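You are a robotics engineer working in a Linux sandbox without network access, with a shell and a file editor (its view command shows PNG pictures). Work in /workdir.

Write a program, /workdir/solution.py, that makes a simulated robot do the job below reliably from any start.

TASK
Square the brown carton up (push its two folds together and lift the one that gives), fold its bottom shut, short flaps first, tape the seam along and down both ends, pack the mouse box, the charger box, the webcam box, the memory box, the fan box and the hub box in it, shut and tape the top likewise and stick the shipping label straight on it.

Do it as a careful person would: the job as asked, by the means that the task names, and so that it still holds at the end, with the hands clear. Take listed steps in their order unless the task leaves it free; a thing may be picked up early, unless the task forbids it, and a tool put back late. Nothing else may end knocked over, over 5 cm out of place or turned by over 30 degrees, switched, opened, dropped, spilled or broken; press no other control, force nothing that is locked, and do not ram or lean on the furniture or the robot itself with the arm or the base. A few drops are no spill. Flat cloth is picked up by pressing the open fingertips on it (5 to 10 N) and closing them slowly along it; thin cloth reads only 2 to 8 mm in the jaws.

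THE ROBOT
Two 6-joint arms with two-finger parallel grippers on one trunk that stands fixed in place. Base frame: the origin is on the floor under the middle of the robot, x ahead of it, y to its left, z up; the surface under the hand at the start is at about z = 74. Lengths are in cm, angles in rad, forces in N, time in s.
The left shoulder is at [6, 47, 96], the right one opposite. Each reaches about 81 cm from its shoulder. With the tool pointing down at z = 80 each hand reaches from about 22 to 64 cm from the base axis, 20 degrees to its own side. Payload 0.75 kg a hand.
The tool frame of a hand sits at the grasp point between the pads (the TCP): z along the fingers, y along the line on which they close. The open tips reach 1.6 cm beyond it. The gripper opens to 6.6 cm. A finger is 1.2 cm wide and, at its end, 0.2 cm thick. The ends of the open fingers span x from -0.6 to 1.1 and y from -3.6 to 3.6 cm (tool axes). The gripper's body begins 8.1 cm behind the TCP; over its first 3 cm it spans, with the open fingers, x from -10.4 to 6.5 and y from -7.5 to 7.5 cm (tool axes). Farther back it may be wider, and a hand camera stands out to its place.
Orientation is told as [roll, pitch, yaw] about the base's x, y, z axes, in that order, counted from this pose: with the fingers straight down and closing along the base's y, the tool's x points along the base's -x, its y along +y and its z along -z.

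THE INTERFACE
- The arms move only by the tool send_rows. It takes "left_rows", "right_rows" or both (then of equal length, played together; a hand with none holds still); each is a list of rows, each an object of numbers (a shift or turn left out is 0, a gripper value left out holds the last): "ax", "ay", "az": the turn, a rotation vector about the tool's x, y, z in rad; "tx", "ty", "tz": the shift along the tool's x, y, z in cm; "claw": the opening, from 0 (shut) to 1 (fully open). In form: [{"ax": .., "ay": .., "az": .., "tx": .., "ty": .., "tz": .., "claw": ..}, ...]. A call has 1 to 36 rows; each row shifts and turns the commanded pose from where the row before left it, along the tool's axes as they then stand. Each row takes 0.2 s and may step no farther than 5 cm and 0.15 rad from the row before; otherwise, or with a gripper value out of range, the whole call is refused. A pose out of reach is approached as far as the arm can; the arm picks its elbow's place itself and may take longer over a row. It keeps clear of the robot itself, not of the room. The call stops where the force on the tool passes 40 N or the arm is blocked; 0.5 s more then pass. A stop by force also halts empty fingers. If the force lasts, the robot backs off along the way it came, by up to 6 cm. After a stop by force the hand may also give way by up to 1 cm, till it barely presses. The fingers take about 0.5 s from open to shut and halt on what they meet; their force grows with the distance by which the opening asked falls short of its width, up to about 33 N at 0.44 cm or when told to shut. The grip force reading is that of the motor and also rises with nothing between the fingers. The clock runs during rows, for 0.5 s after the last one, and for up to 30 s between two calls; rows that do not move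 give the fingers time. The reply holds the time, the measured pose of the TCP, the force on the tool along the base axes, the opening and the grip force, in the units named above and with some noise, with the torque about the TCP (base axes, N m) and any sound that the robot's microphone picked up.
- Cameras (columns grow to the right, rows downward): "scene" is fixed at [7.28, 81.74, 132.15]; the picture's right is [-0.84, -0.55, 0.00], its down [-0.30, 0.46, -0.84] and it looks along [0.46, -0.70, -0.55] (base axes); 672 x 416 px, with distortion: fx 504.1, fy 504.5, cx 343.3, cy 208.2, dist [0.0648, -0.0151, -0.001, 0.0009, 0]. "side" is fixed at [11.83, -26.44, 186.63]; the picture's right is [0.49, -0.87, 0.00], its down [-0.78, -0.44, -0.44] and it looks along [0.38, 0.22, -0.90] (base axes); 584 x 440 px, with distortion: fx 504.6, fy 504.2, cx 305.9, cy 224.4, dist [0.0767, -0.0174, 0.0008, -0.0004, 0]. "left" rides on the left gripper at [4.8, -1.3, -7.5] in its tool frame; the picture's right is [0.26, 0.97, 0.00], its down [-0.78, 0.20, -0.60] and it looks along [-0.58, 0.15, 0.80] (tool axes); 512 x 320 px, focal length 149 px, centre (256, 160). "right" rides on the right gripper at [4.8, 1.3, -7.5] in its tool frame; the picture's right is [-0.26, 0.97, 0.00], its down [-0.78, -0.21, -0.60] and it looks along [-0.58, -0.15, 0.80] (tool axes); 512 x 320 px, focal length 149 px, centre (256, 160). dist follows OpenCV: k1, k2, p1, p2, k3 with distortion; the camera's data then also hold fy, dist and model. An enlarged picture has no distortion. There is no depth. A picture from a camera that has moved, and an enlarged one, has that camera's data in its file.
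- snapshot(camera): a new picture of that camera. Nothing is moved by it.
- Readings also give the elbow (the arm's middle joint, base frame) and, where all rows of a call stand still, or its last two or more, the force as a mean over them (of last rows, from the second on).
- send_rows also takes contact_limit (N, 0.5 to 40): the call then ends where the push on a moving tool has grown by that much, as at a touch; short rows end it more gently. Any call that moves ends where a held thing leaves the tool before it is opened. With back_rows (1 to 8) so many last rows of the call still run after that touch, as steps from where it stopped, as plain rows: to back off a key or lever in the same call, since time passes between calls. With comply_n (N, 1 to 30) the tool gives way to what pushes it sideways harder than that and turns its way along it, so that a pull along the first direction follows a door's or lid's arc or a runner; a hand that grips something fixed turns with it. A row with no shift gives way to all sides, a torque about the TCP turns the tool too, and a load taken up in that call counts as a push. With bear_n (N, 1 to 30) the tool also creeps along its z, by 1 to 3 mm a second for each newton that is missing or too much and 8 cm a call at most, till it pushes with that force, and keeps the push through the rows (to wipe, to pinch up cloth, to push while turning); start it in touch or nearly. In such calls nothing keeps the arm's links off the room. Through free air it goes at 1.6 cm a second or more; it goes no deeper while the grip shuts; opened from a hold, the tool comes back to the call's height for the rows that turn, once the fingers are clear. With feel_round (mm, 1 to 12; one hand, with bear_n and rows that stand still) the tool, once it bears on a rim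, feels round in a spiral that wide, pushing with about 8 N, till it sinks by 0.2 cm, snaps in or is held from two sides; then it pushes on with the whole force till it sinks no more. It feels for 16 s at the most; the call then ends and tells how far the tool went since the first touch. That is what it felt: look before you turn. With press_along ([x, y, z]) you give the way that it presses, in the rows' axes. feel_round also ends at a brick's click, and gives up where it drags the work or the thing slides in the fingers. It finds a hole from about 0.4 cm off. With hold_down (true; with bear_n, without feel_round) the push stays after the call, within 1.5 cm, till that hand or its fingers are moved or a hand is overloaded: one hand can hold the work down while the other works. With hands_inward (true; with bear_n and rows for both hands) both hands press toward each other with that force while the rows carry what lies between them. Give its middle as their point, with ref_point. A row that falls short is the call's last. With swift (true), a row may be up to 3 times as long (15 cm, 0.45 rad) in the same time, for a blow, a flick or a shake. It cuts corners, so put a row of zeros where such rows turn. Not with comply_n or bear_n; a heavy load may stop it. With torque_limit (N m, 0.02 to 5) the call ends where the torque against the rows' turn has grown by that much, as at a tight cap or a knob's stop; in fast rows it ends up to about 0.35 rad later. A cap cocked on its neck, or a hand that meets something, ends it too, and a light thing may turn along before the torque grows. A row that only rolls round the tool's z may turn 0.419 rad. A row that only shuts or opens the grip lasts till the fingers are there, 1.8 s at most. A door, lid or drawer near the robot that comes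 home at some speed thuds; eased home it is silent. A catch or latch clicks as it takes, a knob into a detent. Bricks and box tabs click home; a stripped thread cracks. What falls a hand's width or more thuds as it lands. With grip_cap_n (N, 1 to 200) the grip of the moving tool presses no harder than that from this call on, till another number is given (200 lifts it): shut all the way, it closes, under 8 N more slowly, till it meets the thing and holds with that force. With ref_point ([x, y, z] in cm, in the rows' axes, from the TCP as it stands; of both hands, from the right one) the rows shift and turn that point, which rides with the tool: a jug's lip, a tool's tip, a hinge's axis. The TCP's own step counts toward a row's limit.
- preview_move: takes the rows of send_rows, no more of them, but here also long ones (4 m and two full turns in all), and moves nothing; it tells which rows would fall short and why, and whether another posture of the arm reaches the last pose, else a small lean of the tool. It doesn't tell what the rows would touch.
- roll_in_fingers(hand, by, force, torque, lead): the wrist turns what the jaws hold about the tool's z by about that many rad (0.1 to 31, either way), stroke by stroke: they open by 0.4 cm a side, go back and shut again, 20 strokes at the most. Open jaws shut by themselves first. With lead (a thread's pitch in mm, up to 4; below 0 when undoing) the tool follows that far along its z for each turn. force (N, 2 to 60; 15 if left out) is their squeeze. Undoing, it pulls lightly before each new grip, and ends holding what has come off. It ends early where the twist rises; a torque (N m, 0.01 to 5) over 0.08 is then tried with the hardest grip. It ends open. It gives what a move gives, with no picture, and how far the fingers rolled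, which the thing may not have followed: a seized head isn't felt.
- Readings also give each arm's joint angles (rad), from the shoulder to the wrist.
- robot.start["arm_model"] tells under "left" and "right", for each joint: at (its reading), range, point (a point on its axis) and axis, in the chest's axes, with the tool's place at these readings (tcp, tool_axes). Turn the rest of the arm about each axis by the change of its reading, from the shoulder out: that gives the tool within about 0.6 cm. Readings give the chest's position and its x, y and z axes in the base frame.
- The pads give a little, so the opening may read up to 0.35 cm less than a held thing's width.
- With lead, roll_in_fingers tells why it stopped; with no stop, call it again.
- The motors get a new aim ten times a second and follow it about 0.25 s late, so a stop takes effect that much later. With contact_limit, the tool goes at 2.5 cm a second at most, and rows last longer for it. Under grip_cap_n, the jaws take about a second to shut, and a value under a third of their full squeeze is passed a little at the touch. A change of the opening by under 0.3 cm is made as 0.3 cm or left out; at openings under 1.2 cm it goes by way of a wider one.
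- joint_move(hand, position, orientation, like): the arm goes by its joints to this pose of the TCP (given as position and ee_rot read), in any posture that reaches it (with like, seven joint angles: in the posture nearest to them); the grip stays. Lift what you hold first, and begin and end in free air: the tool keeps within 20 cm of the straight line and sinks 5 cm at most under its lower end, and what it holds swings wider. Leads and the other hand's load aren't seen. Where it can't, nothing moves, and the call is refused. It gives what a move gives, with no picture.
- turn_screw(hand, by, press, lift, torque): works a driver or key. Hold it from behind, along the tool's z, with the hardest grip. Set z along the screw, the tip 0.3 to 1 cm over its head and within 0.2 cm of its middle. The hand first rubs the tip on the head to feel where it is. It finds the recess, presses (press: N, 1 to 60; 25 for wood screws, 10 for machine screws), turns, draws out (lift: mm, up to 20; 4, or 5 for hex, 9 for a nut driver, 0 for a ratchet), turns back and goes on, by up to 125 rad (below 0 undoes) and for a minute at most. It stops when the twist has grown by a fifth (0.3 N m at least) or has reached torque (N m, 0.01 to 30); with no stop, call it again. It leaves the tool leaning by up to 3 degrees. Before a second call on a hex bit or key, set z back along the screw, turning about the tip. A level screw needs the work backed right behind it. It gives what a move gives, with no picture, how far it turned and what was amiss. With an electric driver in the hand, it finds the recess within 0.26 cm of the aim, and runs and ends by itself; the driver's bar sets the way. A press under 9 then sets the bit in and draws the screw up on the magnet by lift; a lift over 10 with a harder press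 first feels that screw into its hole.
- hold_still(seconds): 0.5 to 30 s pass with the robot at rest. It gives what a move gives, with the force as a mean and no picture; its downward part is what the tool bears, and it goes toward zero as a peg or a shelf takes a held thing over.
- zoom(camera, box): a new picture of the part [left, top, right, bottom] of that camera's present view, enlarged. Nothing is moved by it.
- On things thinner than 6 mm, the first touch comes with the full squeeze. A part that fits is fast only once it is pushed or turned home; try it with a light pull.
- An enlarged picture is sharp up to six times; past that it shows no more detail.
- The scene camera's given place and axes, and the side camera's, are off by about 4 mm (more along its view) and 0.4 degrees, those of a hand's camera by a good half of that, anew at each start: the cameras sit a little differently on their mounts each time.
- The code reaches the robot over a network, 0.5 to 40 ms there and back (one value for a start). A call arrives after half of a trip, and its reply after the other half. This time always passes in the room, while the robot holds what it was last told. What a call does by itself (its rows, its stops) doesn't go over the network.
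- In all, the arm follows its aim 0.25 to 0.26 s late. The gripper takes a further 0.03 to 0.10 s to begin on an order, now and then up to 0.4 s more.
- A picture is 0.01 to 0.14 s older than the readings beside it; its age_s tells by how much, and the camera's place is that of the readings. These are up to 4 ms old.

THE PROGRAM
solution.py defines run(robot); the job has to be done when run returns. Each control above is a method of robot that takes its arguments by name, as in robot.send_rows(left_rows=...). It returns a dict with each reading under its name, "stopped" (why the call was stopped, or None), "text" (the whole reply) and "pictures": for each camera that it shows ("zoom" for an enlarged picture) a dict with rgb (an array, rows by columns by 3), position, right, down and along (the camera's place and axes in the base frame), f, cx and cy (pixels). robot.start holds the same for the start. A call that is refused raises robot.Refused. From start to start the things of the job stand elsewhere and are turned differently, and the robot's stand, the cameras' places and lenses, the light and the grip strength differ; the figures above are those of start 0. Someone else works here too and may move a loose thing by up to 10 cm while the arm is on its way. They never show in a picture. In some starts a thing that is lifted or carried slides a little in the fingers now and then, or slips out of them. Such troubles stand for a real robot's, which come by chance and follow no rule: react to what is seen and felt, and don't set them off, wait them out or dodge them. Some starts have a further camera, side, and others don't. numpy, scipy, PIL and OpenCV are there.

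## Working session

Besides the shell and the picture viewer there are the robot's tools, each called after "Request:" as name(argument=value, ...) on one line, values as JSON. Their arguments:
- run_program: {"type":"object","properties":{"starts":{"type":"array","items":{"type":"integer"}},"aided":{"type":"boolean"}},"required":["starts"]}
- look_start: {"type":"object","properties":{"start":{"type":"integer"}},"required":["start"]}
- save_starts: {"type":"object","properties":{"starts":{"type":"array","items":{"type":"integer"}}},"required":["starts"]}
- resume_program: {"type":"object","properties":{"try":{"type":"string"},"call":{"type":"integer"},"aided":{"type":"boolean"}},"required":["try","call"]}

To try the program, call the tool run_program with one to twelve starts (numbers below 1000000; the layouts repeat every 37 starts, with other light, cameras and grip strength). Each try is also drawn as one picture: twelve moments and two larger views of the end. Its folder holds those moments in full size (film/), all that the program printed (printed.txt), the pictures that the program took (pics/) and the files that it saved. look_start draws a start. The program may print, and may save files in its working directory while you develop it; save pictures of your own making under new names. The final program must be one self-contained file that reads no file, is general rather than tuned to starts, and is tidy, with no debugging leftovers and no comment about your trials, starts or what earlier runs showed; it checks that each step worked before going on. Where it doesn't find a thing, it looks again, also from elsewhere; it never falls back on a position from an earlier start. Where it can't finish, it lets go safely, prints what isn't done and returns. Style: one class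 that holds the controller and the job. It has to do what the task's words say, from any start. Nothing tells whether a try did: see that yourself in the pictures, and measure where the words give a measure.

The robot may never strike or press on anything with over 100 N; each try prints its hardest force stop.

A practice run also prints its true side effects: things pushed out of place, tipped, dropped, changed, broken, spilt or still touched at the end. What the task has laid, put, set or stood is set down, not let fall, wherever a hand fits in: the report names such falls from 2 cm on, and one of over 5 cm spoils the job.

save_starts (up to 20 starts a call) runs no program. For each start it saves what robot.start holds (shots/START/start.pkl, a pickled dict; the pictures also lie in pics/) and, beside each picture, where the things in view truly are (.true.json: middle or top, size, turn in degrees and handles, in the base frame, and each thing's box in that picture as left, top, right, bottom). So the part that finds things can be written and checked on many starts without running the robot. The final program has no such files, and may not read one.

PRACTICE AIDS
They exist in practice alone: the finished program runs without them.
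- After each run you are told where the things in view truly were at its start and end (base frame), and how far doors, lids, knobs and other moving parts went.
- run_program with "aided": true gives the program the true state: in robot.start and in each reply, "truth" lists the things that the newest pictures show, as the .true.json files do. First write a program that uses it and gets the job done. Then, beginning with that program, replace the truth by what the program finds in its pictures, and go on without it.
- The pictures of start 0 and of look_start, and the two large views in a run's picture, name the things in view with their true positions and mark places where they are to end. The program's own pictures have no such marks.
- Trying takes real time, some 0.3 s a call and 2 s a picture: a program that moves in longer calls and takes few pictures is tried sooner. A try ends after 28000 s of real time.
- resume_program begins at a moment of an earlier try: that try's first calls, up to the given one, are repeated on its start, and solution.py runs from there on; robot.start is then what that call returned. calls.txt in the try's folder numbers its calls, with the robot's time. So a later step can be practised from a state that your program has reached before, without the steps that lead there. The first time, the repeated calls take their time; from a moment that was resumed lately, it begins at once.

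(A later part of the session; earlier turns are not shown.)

```bash
cd /workdir && sed -n 255,302p p/g_job.py; cat p/d_poses.py; cat p/b_things.py
```

```text
        self.things['carton'] = thing('tube', place, 0, carton.angles, axes)

    # ------------------------------------------------------------ folding

    def pinch(self, hand):
        """Takes the tube by the flap of its left wall."""
        side = SIDE[hand]
        frame = self.hover('carton', {hand: [pinching(side, 5.5), pinching(side)]}, 5)
        self.move({hand: [pinching(side, 3)]}, 10, frame)
        self.settle(hand)
        self.move({hand: [pinching(side)]}, 6, frame)
        self.grip(hand, 0)
        if not .1 < self.width(hand) < .6:
            raise RuntimeError('the flap is not in the fingers')
        self.hold(hand, 'carton')

    def let_go_of_flap(self, hand):
        self.release(hand, 4.6)
        self.move({hand: [compose(self.aim(hand), (-6 * UP, np.eye(3)))]}, 10)

    def carry_tube(self, hand, poses):
        self.move({hand: [compose(pose, pinching(SIDE[hand])) for pose in poses[:-1]]}, 8)
        self.move({hand: [compose(poses[-1], pinching(SIDE[hand]))]}, 4)

    def stand_up(self):
        self.park(LEFT)
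        self.pinch(RIGHT)
        place, axes = self.things['carton'].pose
        standing = self.stand_place + (TABLE + REST_HEIGHT['tube'] + .1) * UP, turn(-UP * SQUARE)
        self.carry_tube(RIGHT, [(place + 4 * UP, axes), (at_height((place + standing[0]) / 2, 92), axes @ turn(-.5 * AHEAD)),
                                shifted(standing, 4 * UP), standing])
        self.let_go_of_flap(RIGHT)
        self.things['carton'].pose = shifted(standing, -.1 * UP)
        self.find('carton', [RIGHT], [0])

    def fold_short_flap(self, hand):
        """Bends a short flap of the tube in, so far that it stays shut, while the other hand holds the tube."""
        side, index = SIDE[hand], 2 if hand == LEFT else 1
        out = -side * AHEAD
        start = shifted(at_short_corner(side, 0, 6.8, 6.55), 1.5 * out)
        for push in 155, 160, 164:
            sweep = [at_short_corner(side, *step) for step in ((50, 6.3), (70, 5.5), (90,), (115,), (135,), (push,))]
            frame = self.things['carton'].pose
            self.approach(hand, [shifted(start, 6 * UP + 1.5 * out), start] + sweep, frame, 0)
            self.move({hand: [start]}, 12, frame)
            self.settle(hand)
            self.move({hand: [at_short_corner(side, angle, 6.8, 6.55) for angle in (0, 25)]}, 3, frame)
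            self.move({hand: sweep}, 8, frame)
# ---------------------------------------------------------------- where the hands go
# These poses are in the axes of the thing that is worked on. A side is 1 for the left hand and -1
# for the right one. The angles of walls, flaps and the tape gun are in degrees here.

def at_fold(side, along, height, lean):
    """Open fingers at a fold of the flat carton, leaning away from it."""
    return fingertips(vec(along, 0, height), mix(-UP, side * AHEAD, lean), -side * AHEAD)


def under_wall(angle, radius=13., push=0.):
    """Open fingers behind the wall that rises from the flat carton."""
    along, _, height = radius * mix(AHEAD, UP, np.radians(angle))
    return at_fold(-1, HALF_LENGTH - push + along, CARD + height, min(1.1, .55 + .35 * np.radians(angle)))


def pinning(height, back=0.):
    """Shut fingers that hold the lying carton down by its lowest flap."""
    way = mix(ACROSS, AHEAD, .4)
    return fingertips(vec(-2, -12.1, height) - back * way, mix(-UP, way, .87), -UP)


def pinching(side, back=0.):
    """Fingers round the upper flap of the tube's left wall."""
    axes = axes_from(mix(-UP, side * AHEAD, .6), -side * AHEAD)
    return vec(-4 * side, 8.15 + .22 * back, 11.4) - back * axes[:, 2], axes


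def beside_flap(hinge, out, angle, radius, proud):
    """A point off the outer face of a flap that has turned inward by the angle."""
    return hinge + radius * mix(UP, -out, np.radians(angle)) + proud * mix(out, UP, np.radians(angle))


def at_short_corner(side, angle, radius=5., across=5.8):
    """Shut fingers behind a short flap, near the wall that the other hand holds."""
    out = -side * AHEAD
    point = beside_flap(vec(-10.9 * side, across, SHORT_HINGE), out, angle, radius, .45)
    return fingertips(point, .35 * ACROSS - UP - (.45 if angle < 126 else .2) * out, -ACROSS)


def at_short_middle(side, angle):
    """Shut fingers behind the middle of a short flap: the far one for the left hand."""
    point = beside_flap(vec(10.9 * side, -.5 * side, SHORT_HINGE), side * AHEAD, angle, 5.5, .5)
    return fingertips(point, mix(-UP, -side * ACROSS, .45), -side * ACROSS)


def leaning(side, point, lean=1.):
    """Shut fingers that lean out to their own side, flat face down."""
    return fingertips(point, mix(-UP, -side * ACROSS, lean), -AHEAD)


def behind_long_flap(side, angle, radius, down=0.):
    return leaning(side, beside_flap(vec(-2, 7.85 * side, LONG_HINGE - down), side * ACROSS, angle, radius, .33))


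def inside_long_flap(side, angle):
    point = beside_flap(vec(0, 7.85 * side, LONG_HINGE), side * ACROSS, angle, 6, -.35)
    return leaning(side, point, .3 - .12 * np.radians(angle))


def at_long_edge(side, angle):
    """A finger's face against the free edge of a long flap that is spread outward."""
    lean = np.interp(angle, (-90, -60, -30), (.8, .58, .4))
    edge = beside_flap(vec(-2, 8.15 * side, LONG_HINGE), side * ACROSS, angle, FLAP, 0)
    return leaning(side, edge + 3 * mix(-UP, -side * ACROSS, lean - .26), lean)


def clamping(side, point, roll, gap):
    """Open fingertips square on a long wall, beside the point."""
    axes = turn(ACROSS * (roll + .15)) @ axes_from(-side * ACROSS, -UP)
    return point + side * (HALF_WIDTH + CARD + gap + TIP) * ACROSS, axes


def shoving(gap):
    """Open fingertips low on the left wall."""
    return fingertips(vec(0, 8.6 + gap, -.6), -ACROSS - .36 * UP, -UP)


AT_HANDLE = vec(-4.8, -1.7, 0), DOWNWARD


def rolling(along, height, tilt):
    """The tape gun, hanging with its roller over the seam."""
    axes = turn(UP * .06 * max(0, tilt - 35) / 35) @ axes_from(-ACROSS, mix(-UP, AHEAD, np.radians(tilt)))
    return vec(along, 0, LID + height) - axes @ ROLLER, axes


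def reared(pull, pitch, swing):
    """The tape gun in the axes of its place: raised on its tip, pulled along, and swung round its roll."""
    tip, raised = ROLLER + vec(.65, 0, -2.9), turn(pitch * ACROSS)
    axes = turn(-swing * UP) @ raised
    return tip + pull + raised @ (ROLL - tip) - axes @ ROLL, axes


def at_label(point, swing):
    """Fingers above and below the near end of a label."""
    axes = axes_from(mix(AHEAD, -UP, .6), -ACROSS) @ turn(ACROSS * swing)
    return point - TIP * axes[:, 2], axes


def gripping(size, flip, lift, shift, tilt=0., roll=0., skew=0.):
    """Fingers round a box, and their opening; None if they do not fit it so."""
    across = size[(flip + 1) % 2]
    need = across / np.cos(skew) + 1.3 * abs(np.tan(skew)) + 1.6 * abs(np.tan(roll))
    axes = turn(UP * (flip * SQUARE + skew)) @ turn(AHEAD * roll) @ turn(ACROSS * tilt) @ DOWNWARD
    opening = min(FULL_OPENING, need + 1.8)
    height = max(lift, .35 + .6 * abs(axes[2, 0]) + opening / 2 * abs(axes[2, 1]), size[2] - 2.2)
    if need > 6.15 or height + across / 2 * abs(axes[2, 1]) > size[2] - .6:
        return None
    tip = (height - size[2] / 2) * UP - shift * mix(AHEAD, ACROSS, flip * SQUARE)
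    return (tip - TIP * axes[:, 2], axes), opening


def awkwardness(lean):
    return np.abs(lean) @ (1, 3, 2)


LEANS = sorted(np.radians(list(itertools.product((0, -12, 12, -24, 24, -35, 35, -45, 45, -52, 52), (0, -8, 8, -15, 15),
                                                 (0, -12, 12, -24, 24)))), key=awkwardness)

# How each box is packed, in this order: where the middle of its bottom comes to lie, the way of its
# long side, the way that it leans in the hand and by how many degrees, and where it is held (height
# and shift). The low boxes lie at the ends, under the short flaps.
PACKING = {name: SimpleNamespace(place=vec(*place), way=way, out=out, lean=np.radians(lean), lift=lift, shift=shift, aside=aside)
           for name, place, way, out, lean, lift, shift, aside in (
               ('hub', (6.2, 3.3, 0), ACROSS, AHEAD, 25, 1.1, -2.2, 0),
               ('fan', (7.15, -4, 0), ACROSS, AHEAD, 25, 1.1, 1.3, 0),
               ('memory', (-6.5, -1.5, 0), ACROSS, -AHEAD, 25, .8, 0, 0),
               ('webcam', (0, 5.5, 0), -AHEAD, ACROSS, 15, 3.2, 1.8, -1.2),
               ('mouse', (0, -3.05, -.2), ACROSS, AHEAD, 0, 1.6, 0, 1.4),
               ('charger', (0, -2.5, 3.6), ACROSS, AHEAD, 0, 1.2, 0, 0))}
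FLOOR = -4.4


def packed(name):
    """The pose in the carton at which a box is let go: on its inner edge, if it leans."""
    plan, size = PACKING[name], BOXES[name]
    lean = turn(np.cross(plan.out, UP) * plan.lean)
    edge = plan.place + FLOOR * UP - size[1] / 2 * plan.out
    return edge + lean @ (size[1] * plan.out + size[2] * UP) / 2, lean @ turn(UP * heading(plan.way))

# ---------------------------------------------------------------- the things
# A thing has a kind, a pose and, if it is the carton, the angles of its shear and of its upper
# flaps (far, near, left, right: 0 is upright, a quarter turn is shut).

BOXES = {'hub': vec(7.4, 3.6, 2.4), 'fan': vec(5.5, 5.5, 2.4), 'memory': vec(8, 4.2, 2),
         'webcam': vec(7, 5, 4.6), 'mouse': vec(9.6, 5.6, 3.8), 'charger': vec(9, 4.8, 3.4)}
HALF_LENGTH, HALF_WIDTH, CARD, FLAP = 11., 8., .3, 8.1
SHORT_HINGE, LONG_HINGE, LID = 4.7, 5.1, 5.35
SQUARE = np.pi / 2
LABEL = vec(11.4, 7.6, .02)
ROLL, ROLLER = vec(3.6, .85, 0), vec(14.15, -5.05, 0)
REST_HEIGHT = {'lying': 0., 'tube': 13.1, 'crate': 5.2, 'gun': 2.9, 'feeder': 7.5}


def thing(kind, place, yaw=0., angles=(), axes=None):
    return SimpleNamespace(kind=kind, pose=(vec(*place), turn(UP * yaw) if axes is None else axes), angles=vec(*angles))


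def carton_solids(angles, lower):
    """Walls and flaps round the carton's middle: x along the long walls, z along the tube."""
    across = mix(ACROSS, AHEAD, angles[0])
    walls = ((HALF_LENGTH * AHEAD, across, HALF_WIDTH, SHORT_HINGE), (-HALF_LENGTH * AHEAD, -across, HALF_WIDTH, SHORT_HINGE),
             (HALF_WIDTH * across, -AHEAD, HALF_LENGTH, LONG_HINGE), (-HALF_WIDTH * across, AHEAD, HALF_LENGTH, LONG_HINGE))
    solids = []
    for (middle, along, half, hinge), upper in zip(walls, angles[1:]):
        out = np.cross(along, UP)
        solids.append(block((0, -half, -hinge), (CARD, half, hinge), (middle, axes_from(UP, out))))
        for up, angle in ((UP, upper), (-UP, lower)):
            pose = middle + CARD / 2 * out + hinge * up, axes_from(mix(up, -out, angle), mix(out, up, angle))
            solids.append(block((-CARD / 2, .2 - half, 0), (CARD / 2, half - .2, FLAP), pose))
    return np.array(solids)


def lying_middle(shear):
    """The pose of the tube in the axes of the wall that it lies on."""
    return HALF_WIDTH * mix(UP, AHEAD, shear) + (CARD + .05) * UP, turn(AHEAD * SQUARE)


def drum(middle, radius, half):
    return [block((-.96 * radius, -.27 * radius, -half), (.96 * radius, .27 * radius, half), (middle, turn(UP * angle)))
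            for angle in np.arange(6) * np.pi / 6]


def shape(kind, angles):
    """A thing's solids and edges in its own axes, and those of the solids that have its colour."""
    if kind == 'gun':
        handle = np.array([block((-15.3, -2.65, -1.55), (-2.6, -.75, 1.55))])
        painted = np.vstack([handle, drum(ROLL, 5.4, 2.4)])
        rings = (ROLL + 2.4 * UP, 5.4), (ROLL - 2.4 * UP, 5.4), (ROLL + 2.45 * UP, 3.8), (ROLLER + 2.7 * UP, 1.1, 8)
        edges = np.vstack([box_edges(handle)] + [ring_edges(*ring) for ring in rings])
        return np.vstack([painted, drum(ROLLER, 1.2, 2.7)[::2]]), edges, painted
    if kind == 'feeder':
        solids = np.array([block(-LABEL / 2, LABEL / 2), block((-3.3, -5.95, -7.5), (8.4, 5.95, -.1))])
        return solids, box_edges(solids), solids[:1]
    if kind == 'label':
        solids = np.array([block(-LABEL / 2, LABEL / 2)])
    elif kind in BOXES:
        solids = np.array([block(-BOXES[kind] / 2, BOXES[kind] / 2)])
    else:
        solids = carton_solids(angles, SQUARE if kind == 'crate' else 0)
    if kind == 'lying':
        solids = placed(solids, lying_middle(angles[0]))
    return solids, box_edges(solids, 2.5 if len(solids) == 1 else 4), solids


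def solids_of(item):
    return placed(shape(item.kind, item.angles)[0], item.pose)


def nudged(item, by):
    """The thing shifted and turned along its own axes, with its angles changed."""
    place, axes = compose(item.pose, (by[:3], turn(by[3:6])))
    return thing(item.kind, place, angles=item.angles + by[6:], axes=axes)
```

```bash
cd /workdir && cat p/e_arms.py p/f_look.py
```

```text
# ---------------------------------------------------------------- the robot at work

FIELDS = {'carton': ((40, 8), (22, 25)), 'gun': ((44, -32), (20, 28)), 'feeder': ((52, -46), (26, 24)),
          **{name: ((50, 22), (28, 46)) for name in ('mouse', 'webcam', 'memory', 'fan', 'charger', 'hub')}}
TABLE_TOP = np.array([block((10, -90, 70), (110, 90, TABLE))])
BACKDROP = np.array([block((72, -90, TABLE), (110, 90, 130))])
NOTHING = np.zeros((0, 5, 3))
PACKING_PLACE = vec(37.5, 6, 0)
CARRYING_HEIGHT = 93.


def finger_points(opening):
    return np.array([(x * (.6 + .29 * back), side * (opening / 2 + outer * (.25 + .27 * back)), TIP - back)
                     for back in (0, 1.2, 2.5, 4, 5.5, 7.1) for x in (-1, 0, 1) for side in (-1, 1) for outer in (0, 1)])


BODY_POINTS = lattice(HAND_BODY, 3.8)


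def hand_points(pose, opening):
    return pose[0] + np.vstack([finger_points(opening), BODY_POINTS]) @ pose[1].T


def gap_between(points, solids):
    return distances(points, solids).min(initial=99)


def steps_needed(start, end, speed):
    turned = norm(turn_of(end[1] @ start[1].T))
    return int(max(norm(end[0] - start[0]) / (.2 * speed), turned / min(.12, .012 * speed))) + 1


def straight(start, end, count):
    """Poses in even steps after the start, up to the end."""
    spin = turn_of(end[1] @ start[1].T)
    return [(start[0] + share * (end[0] - start[0]), turn(share * spin) @ start[1]) for share in np.arange(1, count + 1) / count]


def filled(poses):
    return poses[:1] + [pose for start, end in zip(poses, poses[1:]) for pose in straight(start, end, steps_needed(start, end, 15))]


def lifted(pose, height):
    return at_height(pose[0], height), pose[1]


class Packer:
    """Keeps what is known of the arms, the cameras and the things, and does the job step by step."""

    def __init__(self, robot):
        self.robot, self.reading, self.cameras = robot, robot.start, robot.start['pictures']
        self.error = {camera: np.zeros(len(NO_ERROR) if camera in HANDS else 6) for camera in self.cameras}
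        self.mount = {camera: view_of(camera, picture, None, None).told for camera, picture in self.cameras.items()}
        self.arm = {hand: SimpleNamespace(held=None, grasp=None, load=0., way=np.zeros(6)) for hand in HANDS}
        for hand in HANDS:
            self.mount[hand] = compose(inverse(forward(hand, self.joints(hand))[0]), self.mount[hand])
            self.take_over(hand)
        self.things, self.wood = {}, {}
        self.gun_way = self.flat_place = self.stand_place = self.tape_place = None

    # ------------------------------------------------------------ moving

    def joints(self, hand):
        return np.delete(self.reading[hand + '_joint angles'], 2) * MIRROR[hand]

    def width(self, hand):
        return self.reading[hand + '_width']

    def tool(self, hand, joints):
        return forward(hand, joints, self.error[hand])[0]

    def at(self, hand):
        return self.tool(hand, self.joints(hand))

    def aim(self, hand):
        return self.tool(hand, self.arm[hand].wish)

    def lag(self, hand):
        """How far the tool is kept from its aim."""
        return self.at(hand)[0] - self.aim(hand)[0]

    def take_over(self, hand):
        """Goes on from where the arm is."""
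        arm = self.arm[hand]
        arm.wish, arm.bias, arm.synced = self.joints(hand), np.zeros(6), False
        arm.command = forward(hand, arm.wish)[0]

    def sync(self, hand):
        """In free air, makes the robot's commanded pose the one that is kept here."""
        arm = self.arm[hand]
        place, axes = arm.command
        try:
            self.reading = self.robot.joint_move(hand=hand, position=place.tolist(), like=list(self.reading[hand + '_joint angles']),
                                                 orientation=Rotation.from_matrix(axes @ DOWNWARD).as_euler('xyz').tolist())
        except self.robot.Refused:
            return
        arm.synced = not self.reading['stopped']

    def row(self, hand, joints):
        """The row that brings the arm to these joint angles, for all its sag and friction."""
        arm = self.arm[hand]
        sag, friction = sag_and_friction(hand, joints, arm.load)
        arm.way = np.clip(arm.way + 4 * (joints - arm.wish) / friction, -1, 1)
        arm.bias, arm.wish = arm.bias * np.exp(-1.5 * np.abs(joints - arm.wish).max()), joints
        shift, axes = compose(inverse(arm.command), forward(hand, joints - sag + arm.way * friction + arm.bias)[0])
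        spin = turn_of(axes)
        share = 1 / max(1, norm(shift) / 4.95, norm(spin) / .148)
        arm.command = compose(arm.command, (share * shift, turn(share * spin)))
        return dict(zip(('tx', 'ty', 'tz', 'ax', 'ay', 'az'), (share * np.r_[shift, spin]).tolist()))

    def play(self, paths, opening=None):
        """Sends the arms along equally long lists of joint angles."""
        for start in range(0, max(map(len, paths.values())), 36):
            rows = {hand + '_rows': [self.row(hand, joints) for joints in path[start:start + 36]] for hand, path in paths.items()}
            for hand_rows in rows.values() if opening is not None else ():
                hand_rows[0]['claw'] = float(np.clip(opening / FULL_OPENING, 0, 1))
            self.reading = self.robot.send_rows(**rows)
            for hand, arm in self.arm.items():
                if arm.held:
                    self.things[arm.held].pose = compose(self.at(hand), arm.grasp)
            if self.reading['stopped'] or 'out of reach' in self.reading['text']:
                for hand in paths:
                    self.take_over(hand)
                raise RuntimeError(f"the arm stopped short ({self.reading['stopped'] or 'out of reach'})")

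    def wait(self, seconds):
        self.reading = self.robot.hold_still(seconds=seconds)

    def grip(self, hand, opening):
        self.play({hand: [self.arm[hand].wish] * 4}, opening)

    def hold(self, hand, name, load=0.):
        arm = self.arm[hand]
        arm.held, arm.grasp, arm.load = name, compose(inverse(self.at(hand)), self.things[name].pose), load

    def release(self, hand, opening):
        self.arm[hand].held, self.arm[hand].load = None, 0.
        self.grip(hand, opening)

    def holding(self, hand, pose):
        """The tool pose that gives the held thing this pose."""
        return compose(pose, inverse(self.arm[hand].grasp))

    def settle(self, *hands, within=.2):
        """In free air, trims the command till the tools are at their aims."""
        for _ in range(3):
            astray = [hand for hand in hands if norm(self.lag(hand)) > within
                      or norm(turn_of(self.at(hand)[1].T @ self.aim(hand)[1])) > .015]
            if not astray:
                return
            for hand in astray:
                arm = self.arm[hand]
                miss = arm.wish - self.joints(hand)
                miss *= np.abs(miss) > .0012
                arm.bias, arm.way = arm.bias + miss.clip(-.03, .03), np.where(miss, np.sign(miss), arm.way)
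            self.play({hand: [self.arm[hand].wish] * 2 for hand in astray})

    def track(self, hand, poses, joints):
        """The joint angles for a run of close poses; None if the arm cannot follow it."""
        path = [joints]
        for pose in poses:
            path.append(backward(hand, pose, self.error[hand], path[-1]))
            if path[-1] is None or np.abs(path[-1] - path[-2]).max() > .9:
                return None
        return path[1:]

    def posture(self, hand, poses):
        """Joint angles at the first pose from which the arm can go through them all; None if there are none."""
        first = backward(hand, poses[0], self.error[hand], margin=-9)
        if first is None:
            return None
        flipped = np.r_[first[:3], wrap(first[3] + np.pi), -first[4], wrap(first[5] + np.pi)]
        run = filled(poses)
        paths = (self.track(hand, run, joints) for joints in (first, flipped))
        return next((path[0] for path in paths if path), None)

    def move(self, goals, speed=15., frame=(np.zeros(3), np.eye(3))):
        """Takes the tools through their lists of poses, in straight lines and in step."""
        runs = {hand: [self.aim(hand)] for hand in goals}
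        for poses in zip(*goals.values()):
            ends = dict(zip(goals, (compose(frame, pose) for pose in poses)))
            count = max(steps_needed(runs[hand][-1], ends[hand], speed) for hand in goals)
            for hand in goals:
                runs[hand] += straight(runs[hand][-1], ends[hand], count)
        paths = {hand: self.track(hand, run[1:], self.arm[hand].wish) for hand, run in runs.items()}
        if None in paths.values():
            raise RuntimeError('a pose is out of reach')
        self.play(paths)

    def solids(self, *without):
        return np.vstack([NOTHING] + [solids_of(item) for name, item in self.things.items() if name not in without])

    def arm_solids(self, hand):
        return arm_solids(hand, self.joints(hand), self.error[hand], self.width(hand))

    def obstacles(self, hand):
        other = RIGHT if hand == LEFT else LEFT
        return np.vstack([TABLE_TOP, BACKDROP, PLATFORM, self.arm_solids(other), self.solids(self.arm[hand].held)])

    def joint_line(self, hand, start, end):
        """Joint angles in even steps that fit in rows."""
        count = int(np.abs(end - start).max() / .125) + 1
        while True:
            path = list(np.linspace(start, end, count + 1))
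            poses = [self.tool(hand, joints) for joints in path]
            worst = max(max(norm(a[0] - b[0]) / 4.2, norm(turn_of(a[1].T @ b[1])) / .125) for a, b in zip(poses, poses[1:]))
            if worst <= 1:
                return path[1:]
            count = int(count * worst) + 1

    def route(self, hand, goal):
        """Joint angles that lead to the goal, clear of all that is known."""
        arm, obstacles = self.arm[hand], self.obstacles(hand)
        carried = [lattice(placed(shape(self.things[arm.held].kind, ())[0], arm.grasp), 3)] if arm.held else []
        local = np.vstack([finger_points(self.width(hand)), BODY_POINTS] + carried)

        def gaps(joints):
            (place, axes), elbow, wrist, _ = forward(hand, joints, self.error[hand])
            return np.minimum(distances(place + local @ axes.T, obstacles).min(1),
                              distances(np.linspace(elbow, wrist, 7), obstacles).min(1) - 5)

        def above(joints):
            pose = self.tool(hand, joints)
            inward = unit(at_height(SHOULDER[hand] - pose[0], 0))
            ways = 6 * UP, 14 * UP + 4 * inward, 24 * UP + 10 * inward, 8 * UP - 8 * pose[1][:, 2]
            found = (backward(hand, shifted(pose, way), self.error[hand], joints) for way in ways)
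            return [()] + [(tuple(joints),) for joints in found if joints is not None]

        @functools.lru_cache(None)
        def leg(start, end, margin):
            path = self.joint_line(hand, vec(*start), vec(*end))
            return path if all((gaps(joints) >= np.minimum(margin, least)).all() for joints in path) else None

        least = np.minimum(gaps(arm.wish), gaps(goal)) - .3
        middle, dice = (arm.wish + goal) / 2, np.random.default_rng(0)
        vias = [PARK * MIRROR[hand]] + [np.clip(middle - vec(0, .4, 0, 0, 0, 0) + dice.normal(0, .4, 6), LOWEST + .1, HIGHEST - .1)
                                        for _ in range(12)]
        routes = [(tuple(arm.wish), *out, *via, *back, tuple(goal)) for out, via, back in
                  itertools.product(above(arm.wish), [()] + [(tuple(via),) for via in vias], above(goal))]
        routes.sort(key=lambda stops: norm(np.diff(stops, axis=0) * (2, 2, 2, 1, 1, .5)).sum())
        for margin, stops in itertools.product((3, 1.3), routes):
            if all(leg(*ends, margin) for ends in zip(stops, stops[1:])):
                return [joints for ends in zip(stops, stops[1:]) for joints in leg(*ends, margin)]
        raise RuntimeError('the arm finds no free way')

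    def travel(self, hand, goal, opening=None):
        if np.abs(goal - self.arm[hand].wish).max() > 1e-3 or opening is not None:
            self.play({hand: self.route(hand, goal) + [goal]}, opening)
        if not self.arm[hand].synced:
            self.sync(hand)

    def approach(self, hand, poses, frame=(np.zeros(3), np.eye(3)), opening=None):
        """Travels to the first pose, in a posture from which the others can be followed."""
        goal = self.posture(hand, [compose(frame, pose) for pose in poses])
        if goal is None:
            raise RuntimeError('a pose is out of reach')
        self.travel(hand, goal, opening)

    def park(self, *hands):
        for hand in hands:
            self.travel(hand, PARK * MIRROR[hand])

    # ------------------------------------------------------------ looking

    def picture(self, camera, box):
        joints = self.joints(camera) if camera in HANDS else None
        hidden = np.vstack([PLATFORM] + [grown(self.arm_solids(hand), .3) for hand in HANDS])
        view = view_of(camera, self.robot.zoom(camera=camera, box=box)['pictures']['zoom'], joints, hidden)
        view.pose, view.wood = camera_pose(view, self.error[camera]), self.wood.get(camera)
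        return view

    def look(self, point, radius, hands=()):
        """Enlarged pictures of what is round the point, from the fixed cameras and from these hands."""
        views = []
        for camera, picture in self.cameras.items():
            if camera in hands or camera not in HANDS:
                eye, axes = compose(self.at(camera), self.mount[camera]) if camera in HANDS else self.mount[camera]
                local, size = (point - eye) @ axes, vec(*picture['rgb'].shape[1::-1])
                scale = picture['f'] / max(local[2], 1)
                middle, half = local[:2] * scale + (picture['cx'], picture['cy']), radius * scale * vec(1.3, 1)
                low, high = np.clip([middle - half, middle + half], 0, size)
                if local[2] > 1 and (high - low).min() > 12:
                    views.append(self.picture(camera, np.r_[low, high].astype(int).tolist()))
        return views

    def look_around(self):
        """Pictures of the whole table, from the fixed cameras and from many postures of the free hands."""
        free = [hand for hand in HANDS if not self.arm[hand].held]
        self.park(*free)
        views = [view for point in ((48, 38, 76), (62, 3, 82), (48, -36, 76)) for view in self.look(vec(*point), 24)]
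        for hand in free:
            for joints in CALIBRATION_POSTURES * MIRROR[hand]:
                if gap_between(hand_points(self.tool(hand, joints), FULL_OPENING), self.solids()) > 4:
                    self.travel(hand, joints)
                    self.wait(.5)
                    views.append(self.picture(hand, [76, 0, 436, 225]))
            self.park(hand)
        return views

    def peer(self, hand, eyes, point):
        """Takes a hand's camera to the first of these places that it can reach, facing the point."""
        obstacles = self.obstacles(hand)
        for eye, roll in itertools.product(eyes, np.radians((0, 30, -30, 60, -60, 90, -90, 120, -120))):
            axes = axes_from(point - eye, np.cross(point - eye, UP)) @ turn(UP * roll) @ turn(-.35 * AHEAD)
            pose = compose((eye, axes), inverse(self.mount[hand]))
            joints = backward(hand, pose, self.error[hand], margin=.1)
            if joints is not None and gap_between(hand_points(pose, FULL_OPENING), obstacles) > 2:
                return self.travel(hand, joints, FULL_OPENING)
        raise RuntimeError('the hand finds no place to look from')

    def spot(self, name, item, views, half=None, loose=()):
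        """The thing as the views show it, near its place or in a field round that; None if they do not."""
        axes = np.abs(item.pose[1].T)
        freedom = np.r_[axes @ ON_TABLE[:3], axes @ ON_TABLE[3:], [.1 * (i in loose) for i in range(len(item.angles))]]
        if half is None:
            turns = np.radians(np.arange(-16, 17, 4))
        else:
            turns = ALL_ROUND if name == 'gun' else HALF_ROUND
        match = best_match(item, views, self.solids(name), freedom, turns, half)
        return match if match and match.quality > .5 and match.quality + match.colour > 1.1 else None

    def find(self, name, hands=(), loose=()):
        """Looks where a thing is expected, then round about, then from many places."""
        item = self.things[name]
        ends = corners(solids_of(item)).reshape(-1, 3)
        middle, radius = ends.mean(0), norm(np.ptp(ends, axis=0)) * .45 + 3
        match = (self.spot(name, item, self.look(middle, radius, hands), None, loose)
                 or self.spot(name, item, self.look(middle, radius + 12, hands), (13, 13), loose)
                 or self.spot(name, item, self.look_around(), (35, 60), loose))
        if not match:
            raise RuntimeError(f'the {name} is not to be seen')
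        self.things[name] = thing(match.kind, match.pose[0], 0, match.angles, match.pose[1])
        for hand, arm in self.arm.items():
            if arm.held == name:
                self.hold(hand, name, arm.load)
        return self.things[name]

    def hover(self, name, runs, opening=None):
        """Brings the hands to the first of their poses at a thing, and makes sure that it is there."""
        for _ in range(4):
            before = self.things[name].pose
            for hand, poses in runs.items():
                self.approach(hand, poses, before, opening)
            after = self.find(name, list(runs)).pose
            if norm(after[0] - before[0]) < 2 and norm(turn_of(after[1] @ before[1].T)) < .2:
                return after
        raise RuntimeError(f'the {name} does not stay in place')

    def gauge(self, hand, freedom):
        """Looks how the held thing sits in the fingers."""
        arm = self.arm[hand]
        item = self.things[arm.held]
        radius = norm(np.ptp(corners(solids_of(item)).reshape(-1, 3), axis=0)) / 2 + 3
        match = fit(item, self.look(item.pose[0], radius, [hand]), self.solids(arm.held), freedom, (2., 1., .5))
        if match.quality > .5:
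            item.pose = match.pose
            self.hold(hand, arm.held, arm.load)

    def survey(self):
        """Calibrates arms and cameras against each other, and finds the things."""
        for hand in HANDS:
            self.sync(hand)
        views = self.look_around()
        table = grid(vec(50, 0, TABLE), 17, 60, 2).reshape(-1, 3)
        for camera in self.cameras:
            colours = [sample(view.rgb, project(view, table)[None])[0][within(view, project(view, table))
                                                                      & ~crossed(view.pose[0], table, view.hidden)]
                       for view in views if view.camera == camera]
            self.wood[camera] = np.median(np.vstack(colours + [255 * WOOD]), 0)
        for view in views:
            view.wood = self.wood[view.camera]
        rays = matched_rays(views)
        if adjust(views, self.error, rays, (.08, .04, .02, .01, .005, .003)) < 100:
            raise RuntimeError('the cameras share too little to be calibrated')
        self.things = {}
        for name, (middle, half) in FIELDS.items():
            guess = thing(name, (*middle, TABLE + (BOXES[name][2] / 2 if name in BOXES else REST_HEIGHT.get(name, 0))))
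            if name == 'carton':
                guess = thing('lying', guess.pose[0], -SQUARE, (np.radians(88), 0, 0, 0, 0))
            match = self.spot(name, guess, views, half)
            if not match:
                raise RuntimeError(f'the {name} is not to be seen')
            self.things[name] = match
        for _ in range(2):
            adjust(views, self.error, rays, (.003, .002), list(self.things.values()))
            for name, item in self.things.items():
                self.things[name] = fit(item, views, self.solids(name), np.r_[ON_TABLE, 0 * item.angles], (.6, .4))
        self.things = {name: thing(item.kind, item.pose[0], 0, item.angles, item.pose[1]) for name, item in self.things.items()}
        self.lay_out_work()
```

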